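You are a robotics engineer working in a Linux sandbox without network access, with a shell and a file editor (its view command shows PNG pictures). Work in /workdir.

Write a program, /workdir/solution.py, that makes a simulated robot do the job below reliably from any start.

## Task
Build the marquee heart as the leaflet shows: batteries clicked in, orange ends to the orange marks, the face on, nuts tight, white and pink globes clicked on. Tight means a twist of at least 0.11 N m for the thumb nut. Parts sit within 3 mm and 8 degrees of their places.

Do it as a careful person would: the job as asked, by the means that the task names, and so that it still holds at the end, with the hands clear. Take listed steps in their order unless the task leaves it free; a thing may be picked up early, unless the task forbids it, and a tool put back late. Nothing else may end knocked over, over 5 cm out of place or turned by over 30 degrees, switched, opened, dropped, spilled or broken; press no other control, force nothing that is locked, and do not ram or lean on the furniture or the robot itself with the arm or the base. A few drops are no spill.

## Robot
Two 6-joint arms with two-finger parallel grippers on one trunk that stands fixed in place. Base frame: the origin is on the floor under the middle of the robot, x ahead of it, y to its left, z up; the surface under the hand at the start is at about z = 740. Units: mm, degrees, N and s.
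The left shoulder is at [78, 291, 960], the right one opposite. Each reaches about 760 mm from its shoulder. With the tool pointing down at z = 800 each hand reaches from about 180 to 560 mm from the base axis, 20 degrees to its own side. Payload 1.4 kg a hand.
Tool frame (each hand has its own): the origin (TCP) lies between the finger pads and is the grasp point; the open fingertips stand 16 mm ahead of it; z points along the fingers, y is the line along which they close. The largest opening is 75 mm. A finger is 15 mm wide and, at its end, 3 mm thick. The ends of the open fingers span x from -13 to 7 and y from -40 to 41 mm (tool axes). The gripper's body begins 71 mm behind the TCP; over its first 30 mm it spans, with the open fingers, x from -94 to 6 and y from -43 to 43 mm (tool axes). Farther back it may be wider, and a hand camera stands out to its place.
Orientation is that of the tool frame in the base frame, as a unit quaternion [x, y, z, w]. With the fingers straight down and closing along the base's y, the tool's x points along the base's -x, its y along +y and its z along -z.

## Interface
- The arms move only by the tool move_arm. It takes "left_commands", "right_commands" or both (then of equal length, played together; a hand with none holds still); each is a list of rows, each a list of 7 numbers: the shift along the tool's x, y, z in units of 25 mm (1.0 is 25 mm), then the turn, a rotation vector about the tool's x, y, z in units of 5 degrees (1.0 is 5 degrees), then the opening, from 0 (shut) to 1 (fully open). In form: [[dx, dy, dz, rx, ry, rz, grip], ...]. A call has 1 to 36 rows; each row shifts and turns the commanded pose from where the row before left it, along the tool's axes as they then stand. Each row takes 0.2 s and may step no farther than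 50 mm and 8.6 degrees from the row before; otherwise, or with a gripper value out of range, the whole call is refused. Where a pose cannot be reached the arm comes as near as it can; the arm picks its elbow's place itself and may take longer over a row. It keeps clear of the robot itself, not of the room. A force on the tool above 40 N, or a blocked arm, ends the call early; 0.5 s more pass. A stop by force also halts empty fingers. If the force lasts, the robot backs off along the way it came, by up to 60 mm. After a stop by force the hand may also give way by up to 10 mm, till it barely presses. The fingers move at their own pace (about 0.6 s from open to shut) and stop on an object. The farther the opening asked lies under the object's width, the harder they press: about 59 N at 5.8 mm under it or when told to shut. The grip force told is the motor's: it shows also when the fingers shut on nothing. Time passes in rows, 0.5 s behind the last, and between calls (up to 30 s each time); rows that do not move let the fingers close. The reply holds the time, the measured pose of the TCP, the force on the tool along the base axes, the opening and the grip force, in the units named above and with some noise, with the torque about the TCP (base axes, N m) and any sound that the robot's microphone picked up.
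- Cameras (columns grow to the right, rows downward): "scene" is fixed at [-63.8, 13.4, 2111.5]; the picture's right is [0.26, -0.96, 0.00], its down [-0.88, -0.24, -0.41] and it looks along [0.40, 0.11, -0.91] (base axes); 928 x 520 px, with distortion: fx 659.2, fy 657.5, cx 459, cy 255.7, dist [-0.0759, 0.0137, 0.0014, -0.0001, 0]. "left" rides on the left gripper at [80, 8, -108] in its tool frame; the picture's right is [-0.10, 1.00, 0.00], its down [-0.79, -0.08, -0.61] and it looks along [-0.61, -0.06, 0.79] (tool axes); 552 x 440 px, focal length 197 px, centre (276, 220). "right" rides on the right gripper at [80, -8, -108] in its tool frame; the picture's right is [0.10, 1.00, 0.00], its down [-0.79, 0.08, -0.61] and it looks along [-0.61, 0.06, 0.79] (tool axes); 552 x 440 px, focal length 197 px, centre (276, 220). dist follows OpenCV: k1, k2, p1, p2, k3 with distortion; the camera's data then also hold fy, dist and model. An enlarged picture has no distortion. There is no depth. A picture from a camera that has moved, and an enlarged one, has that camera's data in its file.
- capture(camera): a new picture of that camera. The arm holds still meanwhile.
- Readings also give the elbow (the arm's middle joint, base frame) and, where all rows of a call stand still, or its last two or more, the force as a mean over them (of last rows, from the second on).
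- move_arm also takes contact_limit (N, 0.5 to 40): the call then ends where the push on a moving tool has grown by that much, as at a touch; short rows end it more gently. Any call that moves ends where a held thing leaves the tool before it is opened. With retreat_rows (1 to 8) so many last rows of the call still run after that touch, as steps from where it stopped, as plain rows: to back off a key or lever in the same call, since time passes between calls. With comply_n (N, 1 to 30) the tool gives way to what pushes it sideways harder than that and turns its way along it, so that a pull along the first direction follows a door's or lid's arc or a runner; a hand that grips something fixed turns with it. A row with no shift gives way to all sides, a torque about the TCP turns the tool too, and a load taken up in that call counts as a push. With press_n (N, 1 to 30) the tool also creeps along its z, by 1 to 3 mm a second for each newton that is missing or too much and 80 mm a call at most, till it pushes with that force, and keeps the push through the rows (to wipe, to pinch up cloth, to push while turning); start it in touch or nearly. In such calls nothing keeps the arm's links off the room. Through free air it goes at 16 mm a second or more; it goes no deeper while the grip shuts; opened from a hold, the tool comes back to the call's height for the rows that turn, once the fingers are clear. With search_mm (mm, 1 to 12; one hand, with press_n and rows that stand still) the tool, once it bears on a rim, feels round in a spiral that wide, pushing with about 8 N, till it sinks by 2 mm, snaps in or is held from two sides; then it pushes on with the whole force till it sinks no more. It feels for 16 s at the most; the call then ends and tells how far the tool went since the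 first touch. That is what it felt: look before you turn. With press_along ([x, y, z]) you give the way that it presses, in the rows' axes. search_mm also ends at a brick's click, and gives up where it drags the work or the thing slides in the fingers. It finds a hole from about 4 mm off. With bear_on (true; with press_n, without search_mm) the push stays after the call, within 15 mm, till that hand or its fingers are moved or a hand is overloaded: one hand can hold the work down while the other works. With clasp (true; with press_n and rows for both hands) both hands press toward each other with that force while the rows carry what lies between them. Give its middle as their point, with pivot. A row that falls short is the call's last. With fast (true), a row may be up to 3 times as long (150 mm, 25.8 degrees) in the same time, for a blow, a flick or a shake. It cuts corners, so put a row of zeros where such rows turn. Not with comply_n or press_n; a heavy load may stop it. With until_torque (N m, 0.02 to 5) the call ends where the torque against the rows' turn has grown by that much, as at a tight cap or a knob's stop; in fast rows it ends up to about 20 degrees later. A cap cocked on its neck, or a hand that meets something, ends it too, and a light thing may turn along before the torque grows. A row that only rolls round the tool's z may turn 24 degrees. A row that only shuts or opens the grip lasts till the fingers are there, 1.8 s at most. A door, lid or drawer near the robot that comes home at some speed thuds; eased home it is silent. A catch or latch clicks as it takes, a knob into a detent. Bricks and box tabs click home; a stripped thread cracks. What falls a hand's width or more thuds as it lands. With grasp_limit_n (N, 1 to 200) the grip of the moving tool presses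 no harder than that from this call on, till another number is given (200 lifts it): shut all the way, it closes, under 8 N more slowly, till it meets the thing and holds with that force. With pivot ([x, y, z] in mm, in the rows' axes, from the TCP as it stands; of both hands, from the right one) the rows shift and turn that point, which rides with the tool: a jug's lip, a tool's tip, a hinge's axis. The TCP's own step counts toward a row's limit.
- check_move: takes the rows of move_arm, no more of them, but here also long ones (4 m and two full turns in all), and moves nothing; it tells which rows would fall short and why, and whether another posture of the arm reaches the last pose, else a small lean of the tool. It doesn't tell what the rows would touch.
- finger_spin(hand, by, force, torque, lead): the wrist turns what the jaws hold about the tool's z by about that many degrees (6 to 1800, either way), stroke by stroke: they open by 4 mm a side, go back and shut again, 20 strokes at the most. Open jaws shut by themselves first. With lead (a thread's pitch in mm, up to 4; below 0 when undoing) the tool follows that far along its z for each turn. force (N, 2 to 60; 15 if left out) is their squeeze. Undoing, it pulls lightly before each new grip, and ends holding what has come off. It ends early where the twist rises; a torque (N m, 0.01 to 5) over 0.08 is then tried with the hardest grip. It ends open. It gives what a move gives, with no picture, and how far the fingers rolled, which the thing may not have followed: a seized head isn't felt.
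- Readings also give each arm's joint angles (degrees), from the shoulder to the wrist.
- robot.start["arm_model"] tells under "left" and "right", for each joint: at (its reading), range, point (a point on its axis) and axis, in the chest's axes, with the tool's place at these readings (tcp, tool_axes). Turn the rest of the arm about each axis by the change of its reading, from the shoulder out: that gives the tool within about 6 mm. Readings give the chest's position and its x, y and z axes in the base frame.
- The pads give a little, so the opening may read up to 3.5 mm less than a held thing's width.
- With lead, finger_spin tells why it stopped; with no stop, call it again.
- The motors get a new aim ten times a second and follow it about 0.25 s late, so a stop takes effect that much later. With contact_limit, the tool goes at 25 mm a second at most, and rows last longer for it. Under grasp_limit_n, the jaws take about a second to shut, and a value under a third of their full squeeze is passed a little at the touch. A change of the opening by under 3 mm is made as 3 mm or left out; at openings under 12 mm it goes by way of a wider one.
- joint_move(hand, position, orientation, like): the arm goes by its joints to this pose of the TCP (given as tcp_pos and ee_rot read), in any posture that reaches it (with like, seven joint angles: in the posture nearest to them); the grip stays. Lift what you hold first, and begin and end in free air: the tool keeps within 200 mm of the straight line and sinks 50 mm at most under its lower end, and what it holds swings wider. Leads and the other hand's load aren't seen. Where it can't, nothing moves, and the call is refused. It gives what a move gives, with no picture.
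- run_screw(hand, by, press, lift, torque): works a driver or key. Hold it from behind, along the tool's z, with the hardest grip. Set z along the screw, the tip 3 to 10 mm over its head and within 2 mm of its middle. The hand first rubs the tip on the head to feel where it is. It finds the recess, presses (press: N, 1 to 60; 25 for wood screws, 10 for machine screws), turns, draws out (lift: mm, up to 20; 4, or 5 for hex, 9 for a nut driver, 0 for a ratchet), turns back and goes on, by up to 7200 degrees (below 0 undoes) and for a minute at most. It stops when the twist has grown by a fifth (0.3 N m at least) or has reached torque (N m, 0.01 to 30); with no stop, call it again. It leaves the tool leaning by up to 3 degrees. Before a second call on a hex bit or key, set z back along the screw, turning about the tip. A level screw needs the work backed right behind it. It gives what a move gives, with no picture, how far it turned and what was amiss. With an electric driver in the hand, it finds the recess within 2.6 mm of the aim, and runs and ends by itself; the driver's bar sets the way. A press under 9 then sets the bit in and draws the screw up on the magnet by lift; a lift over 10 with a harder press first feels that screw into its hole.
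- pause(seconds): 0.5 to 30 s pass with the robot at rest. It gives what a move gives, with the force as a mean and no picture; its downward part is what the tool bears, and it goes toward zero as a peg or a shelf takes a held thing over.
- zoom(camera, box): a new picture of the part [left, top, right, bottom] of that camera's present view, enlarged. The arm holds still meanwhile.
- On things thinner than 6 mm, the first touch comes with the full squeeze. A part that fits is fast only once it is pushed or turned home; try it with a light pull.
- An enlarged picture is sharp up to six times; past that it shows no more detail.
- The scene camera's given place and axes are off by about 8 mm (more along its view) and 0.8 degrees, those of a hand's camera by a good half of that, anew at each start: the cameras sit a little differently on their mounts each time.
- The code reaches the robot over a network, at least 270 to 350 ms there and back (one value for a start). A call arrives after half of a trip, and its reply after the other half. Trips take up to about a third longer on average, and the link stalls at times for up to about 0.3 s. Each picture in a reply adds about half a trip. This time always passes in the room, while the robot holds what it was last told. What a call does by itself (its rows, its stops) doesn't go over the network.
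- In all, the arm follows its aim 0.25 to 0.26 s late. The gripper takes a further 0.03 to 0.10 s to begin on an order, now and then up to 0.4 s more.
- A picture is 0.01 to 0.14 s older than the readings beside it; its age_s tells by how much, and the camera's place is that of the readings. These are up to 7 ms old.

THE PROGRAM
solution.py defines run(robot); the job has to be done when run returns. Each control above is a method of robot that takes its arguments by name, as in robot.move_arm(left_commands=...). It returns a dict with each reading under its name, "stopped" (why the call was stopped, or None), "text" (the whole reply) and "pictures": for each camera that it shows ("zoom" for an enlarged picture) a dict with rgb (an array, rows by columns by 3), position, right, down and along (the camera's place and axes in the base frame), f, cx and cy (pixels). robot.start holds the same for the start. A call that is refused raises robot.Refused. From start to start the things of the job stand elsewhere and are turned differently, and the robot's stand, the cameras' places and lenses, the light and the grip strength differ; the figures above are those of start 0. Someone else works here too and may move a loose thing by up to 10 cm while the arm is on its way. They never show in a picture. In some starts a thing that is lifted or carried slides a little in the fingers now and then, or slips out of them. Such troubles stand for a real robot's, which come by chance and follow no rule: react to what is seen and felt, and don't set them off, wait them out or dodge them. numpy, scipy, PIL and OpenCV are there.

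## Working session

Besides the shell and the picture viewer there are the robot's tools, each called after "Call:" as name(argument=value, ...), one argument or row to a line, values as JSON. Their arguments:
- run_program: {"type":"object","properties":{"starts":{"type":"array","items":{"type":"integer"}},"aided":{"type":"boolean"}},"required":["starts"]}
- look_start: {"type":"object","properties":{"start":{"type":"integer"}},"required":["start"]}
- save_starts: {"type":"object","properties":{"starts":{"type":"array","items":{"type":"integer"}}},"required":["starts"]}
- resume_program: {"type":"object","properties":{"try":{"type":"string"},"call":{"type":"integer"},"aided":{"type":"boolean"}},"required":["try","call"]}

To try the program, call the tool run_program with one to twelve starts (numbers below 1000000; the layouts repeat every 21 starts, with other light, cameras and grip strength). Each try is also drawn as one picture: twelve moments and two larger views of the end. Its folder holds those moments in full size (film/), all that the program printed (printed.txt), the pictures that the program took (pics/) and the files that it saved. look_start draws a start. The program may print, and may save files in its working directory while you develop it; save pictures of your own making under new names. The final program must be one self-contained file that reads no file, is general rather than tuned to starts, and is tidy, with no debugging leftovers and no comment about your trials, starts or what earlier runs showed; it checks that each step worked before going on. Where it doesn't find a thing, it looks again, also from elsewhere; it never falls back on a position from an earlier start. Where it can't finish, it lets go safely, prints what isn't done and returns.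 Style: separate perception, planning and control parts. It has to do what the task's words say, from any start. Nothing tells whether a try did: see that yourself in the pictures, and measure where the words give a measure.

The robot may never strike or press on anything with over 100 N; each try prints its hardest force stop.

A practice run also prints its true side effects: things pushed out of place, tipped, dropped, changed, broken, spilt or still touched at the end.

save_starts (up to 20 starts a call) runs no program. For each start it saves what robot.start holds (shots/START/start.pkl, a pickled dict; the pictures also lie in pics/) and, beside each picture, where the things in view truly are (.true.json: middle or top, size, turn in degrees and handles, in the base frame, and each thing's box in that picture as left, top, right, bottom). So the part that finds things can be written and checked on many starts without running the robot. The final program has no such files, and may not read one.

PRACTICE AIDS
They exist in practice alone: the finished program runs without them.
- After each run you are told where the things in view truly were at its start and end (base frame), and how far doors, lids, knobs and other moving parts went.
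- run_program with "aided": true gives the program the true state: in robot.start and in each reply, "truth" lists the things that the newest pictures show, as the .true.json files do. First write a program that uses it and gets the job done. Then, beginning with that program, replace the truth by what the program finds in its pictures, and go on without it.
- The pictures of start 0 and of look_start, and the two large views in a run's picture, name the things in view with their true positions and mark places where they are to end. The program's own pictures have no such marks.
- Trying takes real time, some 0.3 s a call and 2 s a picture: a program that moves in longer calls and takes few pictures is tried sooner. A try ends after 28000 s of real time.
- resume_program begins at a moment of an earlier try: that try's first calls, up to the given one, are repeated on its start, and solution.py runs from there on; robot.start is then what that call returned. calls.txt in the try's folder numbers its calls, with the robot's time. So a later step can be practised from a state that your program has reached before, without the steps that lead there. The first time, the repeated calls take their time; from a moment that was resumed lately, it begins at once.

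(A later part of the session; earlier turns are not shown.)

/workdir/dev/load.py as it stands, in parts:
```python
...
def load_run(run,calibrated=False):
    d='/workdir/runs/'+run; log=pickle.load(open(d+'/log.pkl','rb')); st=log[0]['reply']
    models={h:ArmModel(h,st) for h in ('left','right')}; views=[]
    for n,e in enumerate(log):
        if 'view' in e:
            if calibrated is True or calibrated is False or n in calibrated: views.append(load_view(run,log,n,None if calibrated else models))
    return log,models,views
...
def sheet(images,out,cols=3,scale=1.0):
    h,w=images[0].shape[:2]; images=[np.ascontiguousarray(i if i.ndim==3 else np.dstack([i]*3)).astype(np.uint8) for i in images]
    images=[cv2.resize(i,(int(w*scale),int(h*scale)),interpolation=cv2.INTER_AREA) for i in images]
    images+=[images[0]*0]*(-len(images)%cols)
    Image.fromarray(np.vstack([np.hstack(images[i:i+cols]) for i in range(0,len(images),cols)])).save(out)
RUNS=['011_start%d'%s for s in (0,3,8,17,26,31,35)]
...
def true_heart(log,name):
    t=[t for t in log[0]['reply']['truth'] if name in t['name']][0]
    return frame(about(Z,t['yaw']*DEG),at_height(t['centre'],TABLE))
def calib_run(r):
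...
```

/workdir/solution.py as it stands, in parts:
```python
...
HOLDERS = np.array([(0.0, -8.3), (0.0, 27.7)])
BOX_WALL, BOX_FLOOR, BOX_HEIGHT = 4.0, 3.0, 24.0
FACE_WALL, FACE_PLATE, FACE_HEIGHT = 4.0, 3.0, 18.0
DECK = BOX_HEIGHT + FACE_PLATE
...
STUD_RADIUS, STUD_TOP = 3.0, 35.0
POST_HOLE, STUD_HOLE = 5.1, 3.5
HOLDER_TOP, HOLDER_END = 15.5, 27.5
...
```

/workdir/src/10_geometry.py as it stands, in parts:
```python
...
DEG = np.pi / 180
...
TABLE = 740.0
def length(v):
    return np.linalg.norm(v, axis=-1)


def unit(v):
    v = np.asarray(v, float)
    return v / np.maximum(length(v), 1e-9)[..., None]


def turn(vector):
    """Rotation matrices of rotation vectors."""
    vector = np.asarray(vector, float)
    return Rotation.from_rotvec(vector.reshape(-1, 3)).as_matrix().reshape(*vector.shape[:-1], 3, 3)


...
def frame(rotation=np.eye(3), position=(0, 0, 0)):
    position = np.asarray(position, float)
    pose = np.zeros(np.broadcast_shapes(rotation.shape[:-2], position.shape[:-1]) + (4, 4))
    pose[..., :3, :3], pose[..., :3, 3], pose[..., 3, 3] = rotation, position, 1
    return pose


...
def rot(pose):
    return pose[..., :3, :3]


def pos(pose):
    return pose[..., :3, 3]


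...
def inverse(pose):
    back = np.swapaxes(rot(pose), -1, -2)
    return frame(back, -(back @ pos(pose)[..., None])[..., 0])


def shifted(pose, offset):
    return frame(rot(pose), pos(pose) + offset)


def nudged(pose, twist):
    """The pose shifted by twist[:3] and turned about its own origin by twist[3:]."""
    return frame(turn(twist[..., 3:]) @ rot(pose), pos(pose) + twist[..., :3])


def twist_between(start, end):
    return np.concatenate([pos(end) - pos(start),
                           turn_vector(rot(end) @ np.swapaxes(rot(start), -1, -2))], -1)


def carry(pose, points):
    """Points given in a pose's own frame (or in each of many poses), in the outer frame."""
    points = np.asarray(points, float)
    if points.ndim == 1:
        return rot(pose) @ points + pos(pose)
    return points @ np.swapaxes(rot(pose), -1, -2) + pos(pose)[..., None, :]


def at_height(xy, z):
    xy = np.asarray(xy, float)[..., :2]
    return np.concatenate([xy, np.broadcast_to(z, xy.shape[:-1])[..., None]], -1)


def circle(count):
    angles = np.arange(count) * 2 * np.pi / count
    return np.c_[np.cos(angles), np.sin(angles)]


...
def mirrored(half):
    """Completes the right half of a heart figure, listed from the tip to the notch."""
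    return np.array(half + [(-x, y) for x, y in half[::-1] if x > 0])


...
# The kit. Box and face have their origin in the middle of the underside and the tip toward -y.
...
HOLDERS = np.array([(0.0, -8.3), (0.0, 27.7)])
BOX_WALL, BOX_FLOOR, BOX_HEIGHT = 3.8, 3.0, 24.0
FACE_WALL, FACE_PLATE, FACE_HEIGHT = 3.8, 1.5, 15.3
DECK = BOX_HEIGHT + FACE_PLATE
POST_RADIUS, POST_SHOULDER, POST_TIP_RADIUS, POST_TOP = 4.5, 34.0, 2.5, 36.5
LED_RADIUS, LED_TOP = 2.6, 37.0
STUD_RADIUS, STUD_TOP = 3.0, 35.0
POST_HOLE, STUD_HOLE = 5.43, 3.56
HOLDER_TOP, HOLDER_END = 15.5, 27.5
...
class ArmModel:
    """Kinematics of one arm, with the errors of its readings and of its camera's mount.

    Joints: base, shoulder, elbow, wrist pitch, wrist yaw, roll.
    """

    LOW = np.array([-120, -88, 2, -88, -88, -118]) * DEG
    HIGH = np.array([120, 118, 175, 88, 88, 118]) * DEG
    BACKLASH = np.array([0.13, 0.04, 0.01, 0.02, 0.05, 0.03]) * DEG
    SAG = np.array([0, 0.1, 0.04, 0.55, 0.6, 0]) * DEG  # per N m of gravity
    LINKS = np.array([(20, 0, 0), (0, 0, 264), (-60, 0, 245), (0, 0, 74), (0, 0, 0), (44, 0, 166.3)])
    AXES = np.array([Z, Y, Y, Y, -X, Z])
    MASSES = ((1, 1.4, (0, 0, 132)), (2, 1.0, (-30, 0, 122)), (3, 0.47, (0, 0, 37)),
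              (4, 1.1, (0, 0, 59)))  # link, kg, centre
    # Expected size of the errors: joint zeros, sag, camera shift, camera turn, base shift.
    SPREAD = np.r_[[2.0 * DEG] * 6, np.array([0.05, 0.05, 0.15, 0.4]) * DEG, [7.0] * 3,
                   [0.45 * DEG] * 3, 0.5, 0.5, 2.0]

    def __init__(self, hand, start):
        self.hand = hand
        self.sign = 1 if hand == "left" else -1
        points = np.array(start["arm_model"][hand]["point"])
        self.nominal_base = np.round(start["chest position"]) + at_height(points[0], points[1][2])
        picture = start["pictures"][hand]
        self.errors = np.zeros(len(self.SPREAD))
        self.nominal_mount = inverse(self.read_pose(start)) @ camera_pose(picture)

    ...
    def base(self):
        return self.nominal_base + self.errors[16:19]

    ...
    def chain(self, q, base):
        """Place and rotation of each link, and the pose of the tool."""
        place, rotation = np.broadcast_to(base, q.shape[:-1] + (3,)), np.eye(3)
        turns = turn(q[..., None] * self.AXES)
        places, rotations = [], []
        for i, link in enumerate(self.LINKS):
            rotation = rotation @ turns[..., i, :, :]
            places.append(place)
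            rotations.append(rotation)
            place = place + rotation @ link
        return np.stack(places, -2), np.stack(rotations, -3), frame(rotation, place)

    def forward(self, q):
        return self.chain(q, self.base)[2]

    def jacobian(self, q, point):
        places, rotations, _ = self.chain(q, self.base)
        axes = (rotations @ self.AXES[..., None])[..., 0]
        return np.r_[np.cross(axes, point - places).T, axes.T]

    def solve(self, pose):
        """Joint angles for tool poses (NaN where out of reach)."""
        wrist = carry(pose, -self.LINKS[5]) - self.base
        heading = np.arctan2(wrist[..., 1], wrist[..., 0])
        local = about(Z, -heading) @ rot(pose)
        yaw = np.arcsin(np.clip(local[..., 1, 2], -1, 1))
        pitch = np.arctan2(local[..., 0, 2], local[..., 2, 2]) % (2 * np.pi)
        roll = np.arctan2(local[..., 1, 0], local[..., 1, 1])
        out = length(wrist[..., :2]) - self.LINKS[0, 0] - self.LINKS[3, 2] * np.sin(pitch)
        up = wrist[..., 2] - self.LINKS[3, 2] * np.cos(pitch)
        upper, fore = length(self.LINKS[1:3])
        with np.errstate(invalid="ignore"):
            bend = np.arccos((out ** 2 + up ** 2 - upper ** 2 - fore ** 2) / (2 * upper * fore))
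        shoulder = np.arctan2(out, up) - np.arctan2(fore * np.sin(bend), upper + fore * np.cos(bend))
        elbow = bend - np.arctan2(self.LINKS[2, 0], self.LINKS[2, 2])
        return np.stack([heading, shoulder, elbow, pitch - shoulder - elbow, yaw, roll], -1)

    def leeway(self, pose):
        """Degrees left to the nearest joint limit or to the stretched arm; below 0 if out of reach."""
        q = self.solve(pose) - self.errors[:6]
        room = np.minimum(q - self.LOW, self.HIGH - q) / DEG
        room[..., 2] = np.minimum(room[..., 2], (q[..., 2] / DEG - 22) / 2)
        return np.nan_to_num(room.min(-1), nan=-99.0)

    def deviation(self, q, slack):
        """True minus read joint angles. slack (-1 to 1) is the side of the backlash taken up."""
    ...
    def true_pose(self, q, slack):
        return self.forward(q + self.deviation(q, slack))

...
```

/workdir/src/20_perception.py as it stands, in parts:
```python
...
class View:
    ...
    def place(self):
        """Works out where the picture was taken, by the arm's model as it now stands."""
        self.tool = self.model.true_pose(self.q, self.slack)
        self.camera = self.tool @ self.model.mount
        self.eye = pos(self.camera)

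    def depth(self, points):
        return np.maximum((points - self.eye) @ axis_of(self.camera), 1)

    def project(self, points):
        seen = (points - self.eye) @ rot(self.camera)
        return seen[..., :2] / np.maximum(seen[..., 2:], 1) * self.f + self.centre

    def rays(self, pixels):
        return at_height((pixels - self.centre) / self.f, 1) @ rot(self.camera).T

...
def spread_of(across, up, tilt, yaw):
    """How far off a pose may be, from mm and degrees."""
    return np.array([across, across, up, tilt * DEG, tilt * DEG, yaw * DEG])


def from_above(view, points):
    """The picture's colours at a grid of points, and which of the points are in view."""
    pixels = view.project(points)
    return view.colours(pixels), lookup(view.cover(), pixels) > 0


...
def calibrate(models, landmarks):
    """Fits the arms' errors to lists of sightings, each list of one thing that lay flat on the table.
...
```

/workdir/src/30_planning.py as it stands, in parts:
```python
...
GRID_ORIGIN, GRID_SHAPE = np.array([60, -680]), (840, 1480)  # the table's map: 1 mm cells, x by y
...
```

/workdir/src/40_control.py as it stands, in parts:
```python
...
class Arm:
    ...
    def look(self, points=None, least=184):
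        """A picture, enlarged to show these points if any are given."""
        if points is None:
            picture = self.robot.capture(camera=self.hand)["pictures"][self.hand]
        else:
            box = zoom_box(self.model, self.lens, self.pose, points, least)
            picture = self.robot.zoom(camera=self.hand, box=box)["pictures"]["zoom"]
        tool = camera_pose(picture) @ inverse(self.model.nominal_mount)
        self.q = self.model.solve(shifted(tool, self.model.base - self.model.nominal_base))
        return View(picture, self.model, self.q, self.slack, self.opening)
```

```bash
cd /workdir; python - <<'E'
s=open('src/10_geometry.py').read()
a=s.index("LOBE = "); b=s.index("HOLDERS = ")
s=s[:a]+"""LOBE = (52.06, 39.11) + 65.94 * circle(24)[np.arange(-3, 10)]
OUTLINE = mirrored([(0.0, -109.2), (6.85, -106.46), *LOBE, (0.0, 78.75)])
POSTS = mirrored([(0.0, -74.35), (30.45, -41.54), (60.92, -8.72), (88.37, 26.21), (78.54, 67.23),
                  (36.98, 74.42), (0.0, 51.88)])
STUDS = np.array([(0.0, -33.0), (52.05, 33.05), (-52.05, 33.05)])
"""+s[b:]
s=s.replace("= 4.5, 33.5, 3.2, 35.0","= 4.5, 34.0, 2.5, 36.5").replace("BOX_HEIGHT = 4.0,","BOX_HEIGHT = 3.8,").replace("STUD_HOLE = 5.1, 3.5","STUD_HOLE = 5.43, 3.56").replace("FACE_HEIGHT = 4.0, 3.0, 18.0","FACE_HEIGHT = 3.8, 1.5, 15.3")
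open('src/10_geometry.py','w').write(s)
E
cat > /tmp/a.py <<'E'
exec(open('/workdir/dev/load.py').read())
ims=[]
for r in RUNS:
    if r.endswith('t8'): continue
    log,M,V,S,P,raw=calib_run(r); P=calibrate(list(M.values()),[S['box']])
    for v in V: v.place()
    print(r,min(raw),min(s.share for s in S['box']).round(2),'box err',twist_between(true_heart(log,'box'),P[0])[:2],'face z',np.array([pos(s.view.camera@inverse(s.camera)@s.pose)[2]-740 for s in S['face']]))
    for h,m in M.items():
        E=np.array([twist_between(P[0],s.view.camera@inverse(s.camera)@s.pose) for s in S['box'] if s.view.model is m])
        print('  ',h[0],m.errors[:10]/DEG,m.errors[10:13],m.errors[18].round(1),'res',E[:,:3].std(0),E[:,3:].std(0)/DEG)
    s=min(S['face'],key=lambda s:unit(s.view.eye-pos(s.pose))[2]); e=carry(inverse(s.pose),s.view.eye); c=s.view.project(carry(s.pose,at_height(OUTLINE[length(OUTLINE-e[:2]).argmin()]*.8,8)))
    ims.append(cv2.resize(cv2.getRectSubPix(s.view.rgb,(150,120),tuple(c)),None,fx=3,fy=3,interpolation=cv2.INTER_CUBIC))
sheet(ims,'/tmp/m1.png',3)
E
python /tmp/a.py
```

```text
011_start0 0.17 0.74 box err [ 21.59 -28.72] face z [ 0.38 -0.57  0.89]
   l [-2.89 -0.19 -0.86 -5.54  0.13 -0.66 -0.05 -0.06 -0.15 -0.8 ] [-3.7   6.46 10.53] 0.8 res [0.77 0.45 0.45] [0.18 0.11 0.08]
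   r [-3.5   0.06 -0.11  1.25  0.76 -4.49 -0.08 -0.04 -0.13  0.21] [-0.26  0.5   0.7 ] -0.1 res [0.45 0.45 0.46] [0.07 0.15 0.05]
011_start3 0.24 0.79 box err [-2.24  2.89] face z [ 0.54  0.08 -0.75]
   l [ 0.61 -0.94  0.43  1.05 -0.58  0.03 -0.04 -0.08  0.02  0.  ] [-1.78  3.26 -3.61] -3.2 res [0.37 0.41 0.23] [0.05 0.07 0.08]
   r [-0.49 -0.36  0.19  1.04  1.    3.8  -0.04 -0.02 -0.12 -0.03] [ 4.63 -0.86  6.56] -1.0 res [0.35 0.42 0.25] [0.1  0.11 0.09]
011_start17 0.73 0.74 box err [-5.02  3.98] face z [ 0.61 -1.15 -0.53]
   l [ 1.05 -1.17  0.46  0.59 -0.98 -2.47 -0.04  0.01 -0.13  0.17] [4.15 0.72 0.26] -2.2 res [0.23 0.28 0.29] [0.09 0.09 0.08]
   r [-0.1  -0.2   0.65  0.3   0.2   1.88 -0.07 -0.05 -0.13  0.05] [-6.75 -2.52  3.51] -0.4 res [0.39 0.59 0.62] [0.14 0.22 0.11]
011_start26 0.28 0.71 box err [-5.03 -9.07] face z [-0.56 -2.34 -4.02]
   l [-1.45 -0.84  1.35 -1.17  0.23  1.46 -0.03 -0.11 -0.05 -0.46] [ 4.67  0.68 -9.03] 1.2 res [0.12 0.47 0.52] [0.14 0.22 0.12]
   r [-2.77  0.39 -0.37  4.86  0.28  2.75 -0.07  0.09 -0.05  0.23] [-3.91  2.2   7.19] -1.3 res [0.62 0.52 0.93] [0.19 0.31 0.15]
011_start31 0.78 0.79 box err [-5.2  -5.49] face z [ 0.05 -1.63 -3.73]
   l [-1.11 -1.3   0.59 -0.13  1.59 -2.13 -0.02 -0.05 -0.13 -0.03] [-10.33  -8.61   4.02] -3.3 res [0.31 0.4  0.49] [0.15 0.21 0.12]
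   r [-1.86 -0.95  0.41  3.9   0.9   3.76 -0.02 -0.05  0.01 -0.32] [1.25 0.53 0.7 ] -3.4 res [0.43 0.47 0.82] [0.2  0.25 0.21]
011_start35 0.7 0.7 box err [1.47 2.84] face z [ 0.48 -1.32 -1.11]
   l [ 0.22 -0.58  0.71  0.08  1.43 -1.66 -0.04 -0.1  -0.04 -0.47] [-6.41 -1.04 -1.17] -0.1 res [0.42 0.33 0.44] [0.13 0.16 0.06]
   r [ 0.63 -0.13 -0.65 -0.17 -1.23 -0.22 -0.06  0.02  0.01 -0.02] [-7.93 -0.82  9.15] -1.4 res [0.25 0.25 0.85] [0.08 0.12 0.12]
```

View /tmp/m1.png

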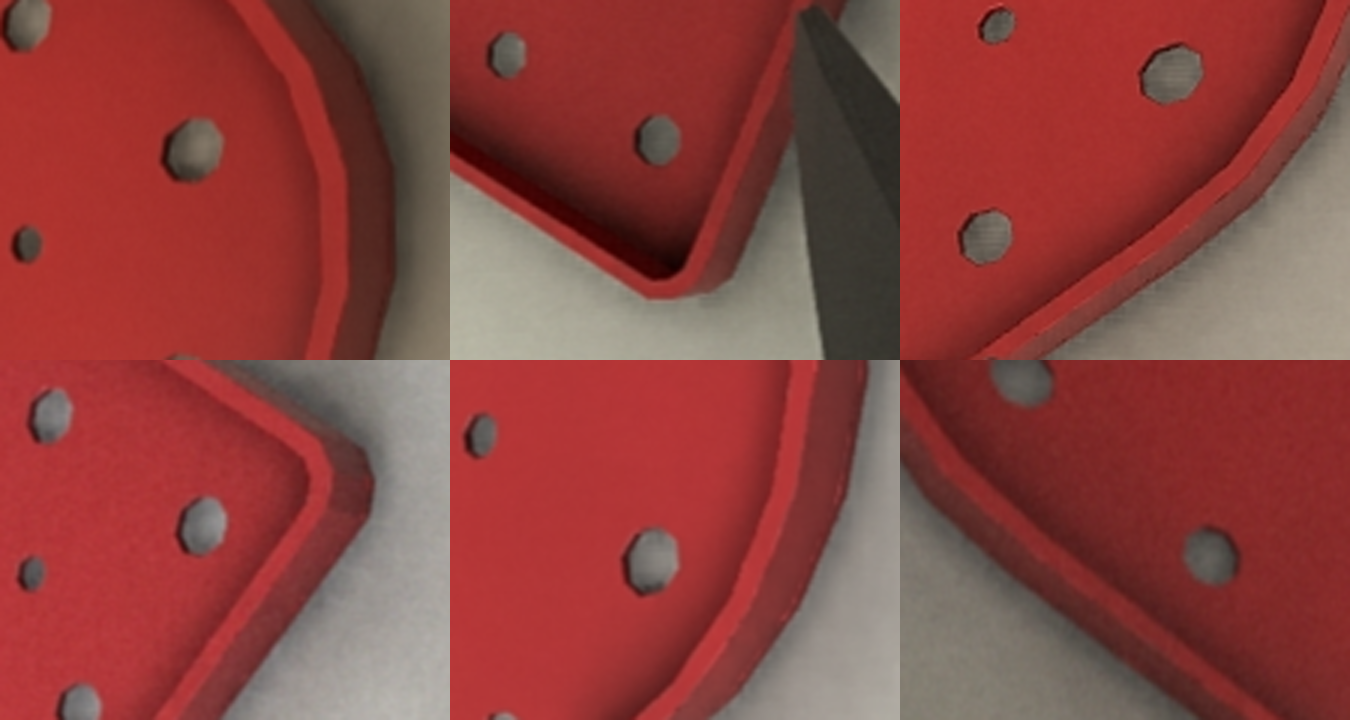

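```bash
cd /workdir; cat > /tmp/a.py <<'E'
exec(open('/workdir/dev/load.py').read())
for r in (RUNS[0],RUNS[4]):
    log,M,V,S,P,raw=calib_run(r); print(np.array(raw)); T=true_heart(log,'box'); st=log[0]['reply']
    print(st['chest position'],[ (m.nominal_base,pos(m.nominal_mount),st['pictures'][h]['f']) for h,m in M.items()], twist_between(true_heart(log,'face'),P[1])[:2])
    for h,m in M.items():
        ss=[s for s in S['box'] if s.view.model is m]; m.errors=m.errors*0
        P=calibrate([m],[ss]); d=twist_between(T,P[0]); u=unit((pos(T)-m.base)[:2])
        print(h,'radial',d[:2]@u,'tang',d[1]*u[0]-d[0]*u[1],'yaw',d[5]/DEG,m.errors[:10]/DEG,m.errors[10:13],m.errors[16:])
E
python /tmp/a.py
```

```text
[0.9  0.8  0.88 0.92 0.17 0.19 0.88 0.94 0.98 0.97 0.9  0.9  0.74 0.81 0.84 0.89 0.88 0.87 0.81]
[-0.1, -0.1, 959.9] [(array([ 60., 300., 960.]), array([  79.07,    8.59, -107.47]), 197.0), (array([  60., -300.,  960.]), array([  79.55,   -8.46, -107.13]), 197.0)] [ 34.68 -18.49]
left radial 27.707981176748184 tang 4.258797247830655 yaw -0.38257243865201607 [ 0.   -0.2  -0.82 -5.56  0.1  -0.55 -0.05 -0.07 -0.17 -0.78] [-3.69  6.28 10.5 ] [ 0.   -0.    0.85]
right radial -5.065649329657652 tang 6.431902706552155 yaw 0.5168229806733173 [-0.   -0.19  0.05  1.3   0.8  -4.61 -0.07 -0.04 -0.17  0.17] [-0.32  0.58  0.06] [ 0.   -0.   -0.97]
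[0.94 0.84 0.88 0.93 0.88 0.88 0.88 0.9  1.   0.99 0.91 0.88 0.9  0.71 0.96 0.76 0.93 0.28 0.38]
[0.0, 0.1, 960.2] [(array([ 60., 300., 960.]), array([  79.56,    7.24, -107.54]), 197.0), (array([  60., -300.,  960.]), array([  80.43,   -7.63, -107.39]), 197.0)] [ 1.72 -7.31]
left radial 1.536726473192723 tang 0.8708288842700561 yaw -0.3519656231963666 [ 0.   -0.82  1.34 -1.18  0.23  1.45 -0.03 -0.11 -0.05 -0.46] [ 4.67  0.68 -9.  ] [ 0.   -0.    1.25]
right radial -10.325399298806738 tang 20.253538779641325 yaw 0.9601360674468693 [-0.    0.39 -0.37  4.86  0.29  2.76 -0.07  0.09 -0.05  0.23] [-3.91  2.2   7.19] [ 0.    0.   -1.27]
```

```bash
cd /workdir; cat > /tmp/b.py <<'E'
exec(open('/workdir/dev/load.py').read())
D=[]
for r in RUNS:
    if r.endswith('t8'): continue
    log,M,V,S,P,raw=calib_run(r)
    for h,m in M.items():
        D.append((r,h,m,[(true_heart(log,k),k=='face',s.view.q,s.view.slack,s.camera,s.pose,s.weight) for k in S for s in S[k] if s.view.model is m]))
pickle.dump(D,open('/tmp/cal.pkl','wb'))
E
python /tmp/b.py; cat > /tmp/a.py <<'E'
exec(open('/workdir/dev/load.py').read())
for r,h,m,rows in pickle.load(open('/tmp/cal.pkl','rb')):
    T,k,q,sl,cam,pose,W=[np.array(c) for c in zip(*rows)]
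    Sc=np.linalg.inv(np.linalg.cholesky(np.linalg.inv(W)+np.diag(spread_of(.15,.15,.05,.05)**2)))
    for nm,sp,wide in (('free',100,1),('truth',1.5,1),('wide',100,3)):
        def f(x):
            m.errors=x[:19]*m.SPREAD*np.r_[[wide]*6,[1]*13]; d=x[19:].reshape(2,3)[k*1]
            P=nudged(T,np.c_[d[:,:2]*sp,np.zeros((len(d),3)),d[:,2]*.3*DEG*(1+9*(sp>5))])
            return np.r_[(Sc@twist_between(pose,cam@inverse(m.true_pose(q,sl)@m.mount)@P)[...,None]).ravel(),x]
        s=least_squares(f,np.zeros(25)); f(s.x); C=np.linalg.inv(s.jac.T@s.jac); u=unit((pos(T[0])-m.base)[:2])
        if nm!='free': print(r[9:],h[0],nm,'chi',(s.fun[:-25]**2).sum().round(),'rad %.1f+-%.1f'%(s.x[19:21]@u*sp,np.sqrt(u@C[19:21,19:21]@u)*sp),m.errors[:10]/DEG,m.errors[10:13].round(1),m.errors[18].round(1))
E
python /tmp/a.py
```

```text
0 l truth chi 508.0 rad 21.2+-0.5 [ 0.24 -0.88 -0.4  -5.39  0.   -0.52 -0.02 -0.1  -0.16 -0.85] [-3.6  6.8  9.2] -1.5
0 l wide chi 458.0 rad 28.2+-0.7 [ 0.36  0.01 -0.89 -5.55  0.01 -0.55 -0.06 -0.09 -0.11 -0.92] [-3.5  6.6 10.4] 0.9
0 r truth chi 175.0 rad -4.4+-0.6 [-0.54 -0.18  0.37  1.3   0.82 -4.61 -0.07 -0.09 -0.21  0.31] [-0.2  0.4  0.5] -0.6
0 r wide chi 174.0 rad -5.3+-0.7 [-0.44 -0.28  0.41  1.35  0.82 -4.82 -0.07 -0.09 -0.24  0.29] [-0.2  0.8  0.1] -1.1
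3 l truth chi 246.0 rad -2.7+-0.5 [ 0.32 -1.24  0.1   1.26 -0.62  0.08 -0.02 -0.02  0.02 -0.06] [-1.8  3.1 -3.8] -4.5
3 l wide chi 245.0 rad -3.5+-0.6 [ 0.35 -1.29  0.13  1.27 -0.62  0.09 -0.02 -0.02  0.02 -0.06] [-1.8  3.1 -3.9] -4.6
3 r truth chi 145.0 rad 0.8+-0.6 [-0.85 -0.09  0.25  1.05  1.04  3.81 -0.06 -0.05 -0.24 -0.17] [ 4.8 -0.8  6.4] -0.6
3 r wide chi 145.0 rad 1.0+-0.7 [-0.68 -0.06  0.24  1.04  1.04  3.98 -0.06 -0.05 -0.23 -0.17] [ 4.8 -1.2  6.4] -0.5
17 l truth chi 173.0 rad -4.9+-0.6 [ 0.74 -0.96  0.07  0.61 -1.07 -2.37 -0.05  0.08 -0.21 -0.01] [ 4.2  0.6 -0.3] -2.6
17 l wide chi 169.0 rad -6.6+-0.6 [ 0.79 -1.19  0.2   0.64 -1.06 -2.46 -0.04  0.08 -0.24  0.01] [ 4.1  0.8 -0.5] -3.3
17 r truth chi 297.0 rad -1.2+-0.6 [-0.69 -0.08  1.29  0.37  0.33  1.72 -0.08 -0.14 -0.4   0.01] [-6.5 -2.2  3.3] -0.2
17 r wide chi 296.0 rad -1.5+-0.7 [-0.48 -0.13  1.33  0.39  0.33  1.8  -0.08 -0.14 -0.42  0.  ] [-6.6 -2.4  3.2] -0.4
26 l truth chi 562.0 rad 0.8+-0.5 [ 0.02 -1.3   1.78 -0.81  0.14  1.45  0.01 -0.23  0.01 -0.84] [  4.6   0.5 -10.6] -1.3
26 l wide chi 562.0 rad 0.7+-0.6 [ 0.32 -1.3   1.78 -0.82  0.14  1.53  0.01 -0.23  0.01 -0.84] [  4.6   0.4 -10.6] -1.3
26 r truth chi 621.0 rad -8.3+-0.6 [-2.07  0.69 -0.8   4.85  0.34  2.59 -0.08  0.15 -0.06  0.17] [-3.9  2.1  7.3] -0.9
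26 r wide chi 619.0 rad -9.9+-0.8 [-0.97  0.48 -0.69  4.91  0.34  2.74 -0.07  0.14 -0.07  0.2 ] [-4.   1.8  7.1] -1.6
31 l truth chi 508.0 rad 0.3+-0.5 [-0.23 -0.99  0.85 -0.24  1.52 -2.26 -0.02 -0.11 -0.15 -0.23] [-10.3  -8.6   3.7] -1.6
31 l wide chi 507.0 rad -0.3+-0.6 [-0.11 -1.02  0.87 -0.23  1.52 -2.36 -0.02 -0.11 -0.16 -0.23] [-10.3  -8.4   3.6] -1.7
31 r truth chi 467.0 rad -6.5+-0.6 [-1.4  -1.09  0.75  4.01  0.98  3.9  -0.02 -0.12 -0.11 -0.49] [1.4 0.3 0.1] -5.0
31 r wide chi 461.0 rad -7.9+-0.8 [-0.36 -1.37  0.92  4.08  0.98  4.13 -0.   -0.14 -0.1  -0.43] [ 1.3 -0.2 -0.1] -5.6
35 l truth chi 416.0 rad -1.0+-0.5 [-0.27 -0.46  0.6   0.11  1.31 -1.57 -0.05 -0.06 -0.23 -0.78] [-6.5 -1.4 -2.5] -0.5
35 l wide chi 415.0 rad -1.7+-0.6 [ 0.05 -0.5   0.62  0.12  1.31 -1.62 -0.04 -0.06 -0.23 -0.77] [-6.5 -1.3 -2.6] -0.6
35 r truth chi 263.0 rad 1.3+-0.6 [ 0.35 -0.37 -0.67 -0.12 -1.11 -0.45 -0.05  0.06 -0.07 -0.04] [-7.8 -0.6  8.6] -2.3
35 r wide chi 262.0 rad 1.5+-0.7 [-0.16 -0.34 -0.7  -0.13 -1.11 -0.48 -0.05  0.07 -0.07 -0.04] [-7.8 -0.5  8.6] -2.3
```

```bash
cd /workdir; cat > /tmp/a.py <<'E'
exec(open('/workdir/dev/load.py').read())
D=pickle.load(open('/tmp/cal.pkl','rb'))
def run(opts,show=None):
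  out=[];ex=[]
  for r,h,m,rows in D:
    T,k,q,sl,cam,pose,W=[np.array(c) for c in zip(*rows)]
    Sc=np.linalg.inv(np.linalg.cholesky(np.linalg.inv(W)+np.diag(spread_of(.15,.15,.05,.05)**2)))
    def f(x):
        m.errors=x[:19]*m.SPREAD; d=x[19:25].reshape(2,3)[k*1]; e=dict(zip(opts,x[25:].reshape(-1,6))); qq=q
        m.BACKLASH=ArmModel.BACKLASH+(e['bl']*0.15*DEG if 'bl' in e else 0)
        if 'base' in e: m.errors[16:19]+=e['base'][:3]*15
        if 'ik' in e: qq=m.solve(shifted(m.forward(q),e['ik'][:3]*15)); qq=np.where(np.isnan(qq),q,qq)
        q2=qq+m.deviation(qq,sl)
        if 'gain' in e: q2=q2+e['gain']*0.005*(q-q.mean(0))
        m.LINKS=ArmModel.LINKS*1.
        if 'len' in e: m.LINKS[[1,2,3,1,3,3],[2,2,2,1,1,0]]+=e['len']*1.5
        tool=m.forward(q2); m.LINKS=ArmModel.LINKS
        if 'tilt' in e: B=frame(np.eye(3),m.base); tool=B@frame(turn(e['tilt'][:3]*DEG))@inverse(B)@tool
        P=nudged(T,np.c_[d[:,:2]*1.5,np.zeros((len(d),3)),d[:,2]*.3*DEG])
        return np.r_[(Sc@twist_between(pose,cam@inverse(tool@m.mount)@P)[...,None]).ravel(),x]
    s=least_squares(f,np.zeros(25+6*len(opts))); out.append(round(2*s.cost)); ex.append(s.x[25:])
  print(opts,out,sum(out))
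  if show: print((np.array(ex)[:,-6:]*show).T.round(2))
run([]); run(['base'],15); run(['ik'])
for o in ('bl','gain','len','tilt'): run(['base',o],{'bl':.15}.get(o))
E
python /tmp/a.py
```

```text
[] [1018, 200, 262, 157, 210, 320, 600, 691, 534, 526, 438, 276] 5232
['base'] [493, 190, 248, 156, 178, 319, 597, 641, 526, 480, 431, 269] 4528
[[-27.8    3.97   3.6   -0.39   6.65   2.26  -0.58  14.63   3.19  13.33   2.35  -6.13]
 [ -3.87   3.46  -0.69  -0.96  -1.63  -0.22  -2.48  -1.07   0.43  -4.82  -2.51   3.69]
 [  0.8   -1.27  -4.83  -0.57  -3.47  -0.41  -1.41  -1.8   -1.75  -6.33  -0.58  -2.52]
 [  0.     0.     0.     0.     0.     0.     0.     0.     0.     0.     0.     0.  ]
 [  0.     0.     0.     0.     0.     0.     0.     0.     0.     0.     0.     0.  ]
 [  0.     0.     0.     0.     0.     0.     0.     0.     0.     0.     0.     0.  ]]
['ik'] [697, 189, 249, 155, 178, 318, 589, 604, 525, 488, 430, 256] 4678
['base', 'bl'] [387, 149, 180, 85, 131, 209, 518, 465, 454, 334, 335, 207] 3454
[[ 0.   -0.   -0.06 -0.01 -0.   -0.05  0.06  0.02 -0.06  0.03  0.05 -0.  ]
 [-0.04 -0.08 -0.03 -0.04  0.   -0.08 -0.08 -0.02 -0.05 -0.01 -0.02 -0.06]
 [-0.02  0.   -0.01 -0.01  0.01 -0.08  0.    0.2  -0.03 -0.01 -0.06 -0.01]
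 [ 0.14 -0.01 -0.04 -0.05  0.07 -0.11  0.11 -0.07 -0.03  0.11 -0.03 -0.  ]
 [ 0.04 -0.06 -0.02  0.07 -0.07 -0.02  0.07  0.14 -0.01 -0.14  0.07  0.04]
 [-0.09 -0.05  0.02 -0.07 -0.09 -0.09  0.02  0.08 -0.05 -0.04 -0.15 -0.06]]
['base', 'gain'] [427, 176, 223, 148, 148, 266, 485, 628, 429, 434, 399, 257] 4020
['base', 'len'] [270, 163, 234, 129, 164, 287, 501, 592, 458, 447, 408, 260] 3913
['base', 'tilt'] [432, 138, 231, 129, 116, 116, 169, 259, 269, 153, 148, 88] 2248
```

```bash
cd /workdir; python - <<'E'
s=open('/tmp/a.py').read(); s=s[:s.index("run([]);")]
s=s.replace("print((np.array(ex)[:,-6:]*show).T.round(2))","print((np.array(ex)[:,-6:]*show).T.round(2)[:3 if opts[-1] in('tilt','base') else 6])")
open('dev/models.py','w').write(s)
E
cat > /tmp/a.py <<'E'
exec(open('/workdir/dev/models.py').read())
run(['base','tilt'],1); run(['tilt','base'],15)
print(np.array([m.errors[:10]/DEG for _,_,m,_ in D]).T)
run(['ik','tilt'])
for o in ('bl','gain','len'): run(['base','tilt',o],{'bl':.15,'len':1.5}.get(o))
E
python /tmp/a.py
```

```text
['base', 'tilt'] [432, 138, 231, 129, 116, 116, 169, 259, 269, 153, 148, 88] 2248
[[ 0.07  0.17  0.01  0.04  0.05 -0.22  0.11 -0.06 -0.04 -0.5  -0.08  0.02]
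 [-0.71 -0.83 -0.26 -0.5  -0.58 -1.39 -1.02 -1.15 -0.91 -0.79 -0.99 -0.82]
 [ 0.06 -0.04  0.07 -0.11  0.15  0.09 -0.01 -0.08 -0.11  0.03 -0.05  0.03]]
['tilt', 'base'] [432, 138, 231, 129, 116, 116, 169, 259, 269, 153, 148, 88] 2248
[[-28.36   5.64   3.43   1.11   6.17   8.62  -1.93  17.52   2.25  15.04   1.34  -4.84]
 [ -2.88   0.95  -0.26  -2.42  -0.66  -6.02  -0.42  -4.45   2.22  -7.47  -0.99   2.09]
 [  0.43  -1.07  -5.34  -0.92  -4.43  -3.95  -2.26  -4.07  -2.23  -6.95  -2.25  -2.95]]
[[ 0.24 -0.15  0.27 -0.43  0.59  0.38 -0.06 -0.33 -0.45  0.1  -0.22  0.1 ]
 [ 0.66  0.56 -1.19  0.22 -0.88  0.39 -0.53  1.03 -0.17 -0.95  0.03  0.32]
 [-0.95  0.41  0.13  0.26  0.13  0.9   1.47 -0.92  0.75  0.34  0.58 -0.84]
 [-5.57  1.28  1.34  1.06  0.73  0.56 -0.85  5.16 -0.26  4.17  0.23 -0.16]
 [-0.01  0.91 -0.64  1.11 -1.11  0.51 -0.01  0.7   1.41  1.38  1.25 -0.92]
 [-0.66 -4.12  0.02  4.19 -2.52  3.05  1.    3.43 -2.59  4.62 -1.8  -0.  ]
 [-0.06 -0.07 -0.01 -0.05 -0.03 -0.06 -0.01 -0.06 -0.03 -0.01 -0.03 -0.06]
 [-0.08 -0.11 -0.02 -0.06  0.07 -0.08 -0.18  0.13 -0.11 -0.05 -0.07  0.09]
 [-0.08 -0.16  0.04 -0.19 -0.13 -0.34  0.02  0.13 -0.13 -0.06 -0.06 -0.09]
 [-0.42  0.61  0.1   0.03  0.26  0.17 -0.09  0.43  0.38 -0.3   0.09  0.12]]
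['ik', 'tilt'] [553, 136, 230, 125, 115, 120, 170, 186, 271, 133, 148, 84] 2271
['base', 'tilt', 'bl'] [297, 101, 163, 58, 64, 43, 144, 119, 231, 81, 109, 39] 1449
[[ 0.    0.01 -0.06 -0.   -0.   -0.04  0.04  0.03 -0.03  0.01  0.02  0.01]
 [-0.05 -0.07 -0.04 -0.   -0.01 -0.06 -0.   -0.09  0.   -0.09 -0.03 -0.04]
 [-0.03  0.   -0.01  0.02 -0.   -0.04 -0.02  0.03 -0.01 -0.01 -0.06 -0.  ]
 [ 0.16  0.02 -0.04 -0.06  0.07 -0.06  0.03 -0.03 -0.03  0.07 -0.02 -0.02]
 [ 0.04 -0.05 -0.03  0.08 -0.08 -0.04  0.03  0.13  0.07 -0.04  0.05  0.11]
 [-0.08 -0.03 -0.01 -0.09 -0.04 -0.03  0.    0.05 -0.05  0.06 -0.04 -0.02]]
['base', 'tilt', 'gain'] [369, 130, 212, 115, 98, 79, 118, 247, 185, 149, 127, 76] 1905
['base', 'tilt', 'len'] [206, 115, 217, 95, 111, 96, 147, 225, 226, 145, 136, 78] 1797
[[-3.8   0.47 -0.02 -1.69  0.28  0.26 -0.34 -1.36 -1.98 -0.73  0.75 -1.85]
 [-0.92 -1.18  1.26 -0.33 -0.58  1.7   1.47 -2.42  0.35 -0.17  1.83 -0.67]
 [-5.75 -1.03  0.63  0.27 -0.12  2.13 -0.   -2.21 -1.46  0.08  0.94 -0.64]
 [-0.91 -0.5  -0.13  0.77 -0.18  0.01  0.19 -0.1   0.1   0.49 -0.09  0.02]
 [-0.91 -0.5  -0.13  0.77 -0.18  0.01  0.19 -0.1   0.1   0.49 -0.09  0.02]
 [-0.44 -2.49 -1.25  2.39 -0.4   1.17  0.2   3.97 -0.28  0.54  0.06 -2.76]]
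```

```bash
cd /workdir; python - <<'E'
s=open('dev/models.py').read()
s=s.replace("        return np.r_[(Sc@","""        if 'boxtilt' in e: P=nudged(P,np.c_[np.zeros((len(d),2)),e['boxtilt'].reshape(2,3)[k*1]*(1,DEG,DEG),np.zeros(len(d))])
        if 'tooltilt' in e: tool=nudged(tool,np.r_[0,0,0,e['tooltilt'][:3]*DEG])
        return np.r_[(Sc@""")
open('dev/models.py','w').write(s)
E
cat > /tmp/a.py <<'E'
exec(open('/workdir/dev/models.py').read())
run(['base','boxtilt'],1); run(['base','tooltilt']);run(['base','tooltilt','tilt'],1); run(['base','boxtilt','tilt'],1)
E
python /tmp/a.py
```

```text
['base', 'boxtilt'] [425, 139, 221, 129, 116, 117, 157, 259, 245, 153, 142, 88] 2191
[[-0.35 -0.03  0.31 -0.01  0.22 -0.02  0.64 -0.01 -0.01  0.02  0.15 -0.01]
 [-0.17 -0.15  0.12 -0.04 -0.11  0.23 -0.13  0.06  0.19  0.49  0.1  -0.02]
 [ 0.56  0.82  0.33  0.49  0.43  1.38  0.81  1.14  0.9   0.79  0.91  0.82]
 [ 0.33  0.   -0.3   0.   -0.22  0.   -0.65  0.   -0.01  0.   -0.17  0.  ]
 [-0.08  0.    0.08  0.    0.07  0.    0.09  0.    0.24  0.    0.22  0.  ]
 [ 0.64  0.    0.42  0.    0.47  0.    1.03  0.    1.08  0.    1.01  0.  ]]
['base', 'tooltilt'] [348, 91, 237, 127, 118, 221, 252, 245, 238, 214, 147, 101] 2339
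['base', 'tooltilt', 'tilt'] [342, 66, 227, 118, 84, 85, 168, 197, 229, 149, 121, 72] 1858
[[ 0.02  0.89  0.04 -0.21  0.05 -0.87  0.1  -0.06 -0.04 -0.7  -0.05 -0.01]
 [-0.37 -0.91 -0.28 -0.38 -0.74 -1.6  -0.89 -0.77 -0.35 -0.87 -0.61 -0.83]
 [-0.01 -0.11  0.07 -0.05  0.09  0.14 -0.01 -0.17 -0.13  0.   -0.07  0.08]]
['base', 'boxtilt', 'tilt'] [425, 138, 221, 129, 115, 115, 155, 258, 243, 152, 141, 88] 2180
[[-0.03  0.13  0.05  0.02  0.05 -0.15  0.15 -0.08 -0.02 -0.37 -0.03  0.03]
 [-0.32 -0.51 -0.25 -0.28 -0.31 -0.81 -0.63 -0.72 -0.69 -0.46 -0.67 -0.39]
 [ 0.05 -0.04  0.08 -0.11  0.15  0.09 -0.01 -0.08 -0.1   0.02 -0.05  0.02]]
```

```bash
cd /workdir; python - <<'E'
s=open('src/10_geometry.py').read()
def rep(a,b):
    global s
    assert s.count(a)>=1,a
    s=s.replace(a,b)
rep("[0.13, 0.04, 0.01, 0.02, 0.05, 0.03]","[0.13, 0.01, 0.01, 0.02, 0.06, 0.01]")
rep("[0, 0.1, 0.04, 0.55, 0.6, 0]","[0, 0.06, 0.02, 0.47, 0.65, 0]")
rep("""    # Expected size of the errors: joint zeros, sag, camera shift, camera turn, base shift.
    SPREAD = np.r_[[2.0 * DEG] * 6, np.array([0.05, 0.05, 0.15, 0.4]) * DEG, [7.0] * 3,
                   [0.45 * DEG] * 3, 0.5, 0.5, 2.0]""","""    # Expected size of the errors: joint zeros, sag, the camera's shift and turn, the base's.
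    SPREAD = np.r_[np.array([0.5, 1, 1, 3, 1.5, 3, 0.03, 0.06, 0.12, 0.3]) * DEG,
                   [7.0] * 3, [0.4 * DEG] * 3, 14, 6, 4, np.array([0.3, 1, 0.1]) * DEG]""")
rep("""self.nominal_base = np.round(start["chest position"]) + at_height(points[0], points[1][2])""","""self.nominal_base = frame(position=np.round(start["chest position"]) + at_height(points[0], points[1][2]))""")
rep("return self.nominal_base + self.errors[16:19]","return nudged(self.nominal_base, self.errors[16:22])")
rep("np.broadcast_to(base, q.shape[:-1] + (3,)), np.eye(3)","np.broadcast_to(pos(base), q.shape[:-1] + (3,)), rot(base)")
rep("""    def jacobian(self, q, point):
        places, rotations, _ = self.chain(q, self.base)""","""    def jacobian(self, q, point):
        places, rotations, _ = self.chain(q, self.nominal_base)""")
rep("        wrist = carry(pose, -self.LINKS[5]) - self.base\n","        pose = inverse(self.base) @ pose\n        wrist = carry(pose, -self.LINKS[5])\n")
rep("""        q = self.solve(pose) - self.errors[:6]
        room = np.minimum(q - self.LOW, self.HIGH - q) / DEG
""","""        q, zeros = self.solve(pose), self.errors[:6]
        room = np.minimum(q - self.LOW - zeros.clip(min=0), self.HIGH + zeros.clip(max=0) - q) / DEG
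""")
open('src/10_geometry.py','w').write(s)
s=open('src/40_control.py').read()
rep("shifted(tool, self.model.base - self.model.nominal_base)","self.model.base @ inverse(self.model.nominal_base) @ tool")
open('src/40_control.py','w').write(s)
E
cat > tools/rep.py <<'E'
def edit(path,*pairs):
    path='/workdir/'+path; s=open(path).read()
    for a,b in zip(pairs[::2],pairs[1::2]):
        if isinstance(a,tuple):
            i=s.index(a[0]); j=s.index(a[1],i+1) if a[1] else len(s); s=s[:i]+b+s[j:]
        else:
            assert s.count(a)==1,(s.count(a),a); s=s.replace(a,b)
    open(path,'w').write(s)
G,PE,PL,C,J=['src/'+n+'.py' for n in '10_geometry 20_perception 30_planning 40_control 50_job'.split()]
E
cat > /tmp/a.py <<'E'
exec(open('/workdir/dev/load.py').read())
ims=[];CAL={}
for r in RUNS:
    if r.endswith('t8'): continue
    log,M,V,S,P,raw=calib_run(r); CAL[r]=({h:m.errors for h,m in M.items()},P)
    print(r,twist_between(true_heart(log,'box'),P[0])[:2],twist_between(true_heart(log,'face'),P[1])[:2])
    for h,m in M.items():
        vs=[v for v in V if v.tag=='survey' and v.model is m]; v=vs[0]; g=np.median([x.smooth.mean(2)/x.grey.mean() for x in vs if abs(x.centre-v.centre).max()<.1],0)
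        out=[]; rays=[]
        for sd in (-1,1):
            A=np.array([5,sd*(v.opening/2+1.2),15.7]); u=v.project(carry(v.tool,A)); K=6
            c=cv2.resize(cv2.getRectSubPix(g.astype(np.float32),(30,30),tuple(u)),None,fx=K,fy=K,interpolation=cv2.INTER_CUBIC)
            yy,xx=np.nonzero(c<(np.percentile(c,3)+np.median(c))/2); top=yy<yy.min()+K; w=u+(np.array([xx[top].mean(),yy.min()])-(15*K-.5))/K
            rays.append(unit(v.rays(w)@rot(v.tool))); out+=list((w-u)*v.depth(carry(v.tool,A))/v.f)
        t=(v.opening+2.4)/(rays[1][1]/rays[1][2]-rays[0][1]/rays[0][2]); print('  ',h[0],np.array(out),'apex mid',pos(m.mount)+t*(rays[0]/rays[0][2]+rays[1]/rays[1][2])/2,'cam turn',m.errors[13:16]/DEG)
pickle.dump(CAL,open('/tmp/CAL.pkl','wb'))
E
python /tmp/a.py
```

```text
011_start0 [11.01 -1.42] [10.83  2.21]
   l [ 0.36 -1.18  1.58 -1.63] apex mid [ 7.13  1.26 14.7 ] cam turn [ 0.18 -0.44 -0.07]
   r [-1.4  -1.46  0.28 -0.83] apex mid [ 7.46 -0.74 13.67] cam turn [-0.42 -0.47 -0.08]
011_start3 [-2.71  2.13] [-2.8   0.91]
   l [ 0.25 -0.22  2.01  0.21] apex mid [ 6.46  1.4  12.97] cam turn [ 0.21 -0.14 -0.02]
   r [-1.39 -0.5   0.33 -0.52] apex mid [ 7.05 -0.77 13.47] cam turn [0.09 0.39 0.09]
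011_start17 [-5.49 -0.72] [-2.62 -3.22]
   l [-0.36 -0.91  1.56 -0.64] apex mid [ 7.43  0.89 13.22] cam turn [ 0.03  0.01 -0.05]
   r [-1.84  0.03  0.23 -0.09] apex mid [ 6.68 -1.1  12.6 ] cam turn [0.34 0.36 0.08]
011_start26 [-7.81  3.04] [-9.38  3.71]
   l [-1.33 -0.1   0.31 -0.42] apex mid [ 6.93 -0.33 13.05] cam turn [-0.12  0.37  0.01]
   r [-0.46 -1.73  1.16 -1.32] apex mid [ 7.71  0.14 14.16] cam turn [ 0.23 -0.22  0.06]
011_start31 [-6.69  4.12] [-11.43   4.01]
   l [-1.46 -1.41  0.82 -1.8 ] apex mid [ 8.15 -0.24 13.25] cam turn [ 0.05 -0.14  0.01]
   r [-0.86 -1.11  0.39 -1.09] apex mid [ 7.03 -0.43 14.41] cam turn [-0.14 -0.07  0.09]
011_start35 [1.93 0.04] [ 0.19 -0.49]
   l [-0.58 -0.45  1.18 -1.14] apex mid [ 7.18  0.46 13.31] cam turn [-0.14 -0.18 -0.03]
   r [-1.22 -0.08  0.74  0.25] apex mid [ 6.58 -0.42 12.76] cam turn [-0.09 -0.14  0.01]
```

```bash
cd /workdir
cat >> dev/load.py <<'E'
def cal_run(r):
    log,M,V=load_run(r); E,P=pickle.load(open('/workdir/dev/CAL.pkl','rb'))[r]
    for h in M: M[h].errors=E[h]
    for v in V: v.place()
    return log,M,V,P
CRUNS=[r for r in RUNS if not r.endswith('t8')]
E
cp /tmp/CAL.pkl dev/; cat > /tmp/a.py <<'E'
exec(open('/workdir/dev/load.py').read())
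ims=[]
for r in CRUNS:
    log,M,V,P=cal_run(r); grid=at_height(np.moveaxis(np.indices(GRID_SHAPE),0,-1)[100::2,::2]+GRID_ORIGIN,TABLE+10)
    best=np.zeros(grid.shape[:2]); im=np.zeros(grid.shape)
    for v in V:
        if v.tag in('survey','wide'):
            c,seen=from_above(v,grid); w=seen*unit(v.eye-grid)[...,2]*v.f**.3; im[w>best]=c[w>best]; best=np.maximum(w,best)
    ims.append(np.clip(im*170,0,255)[::-1,::-1])
sheet(ims,'/tmp/m1.png',2)
E
python /tmp/a.py
```

```text
(no output)
```

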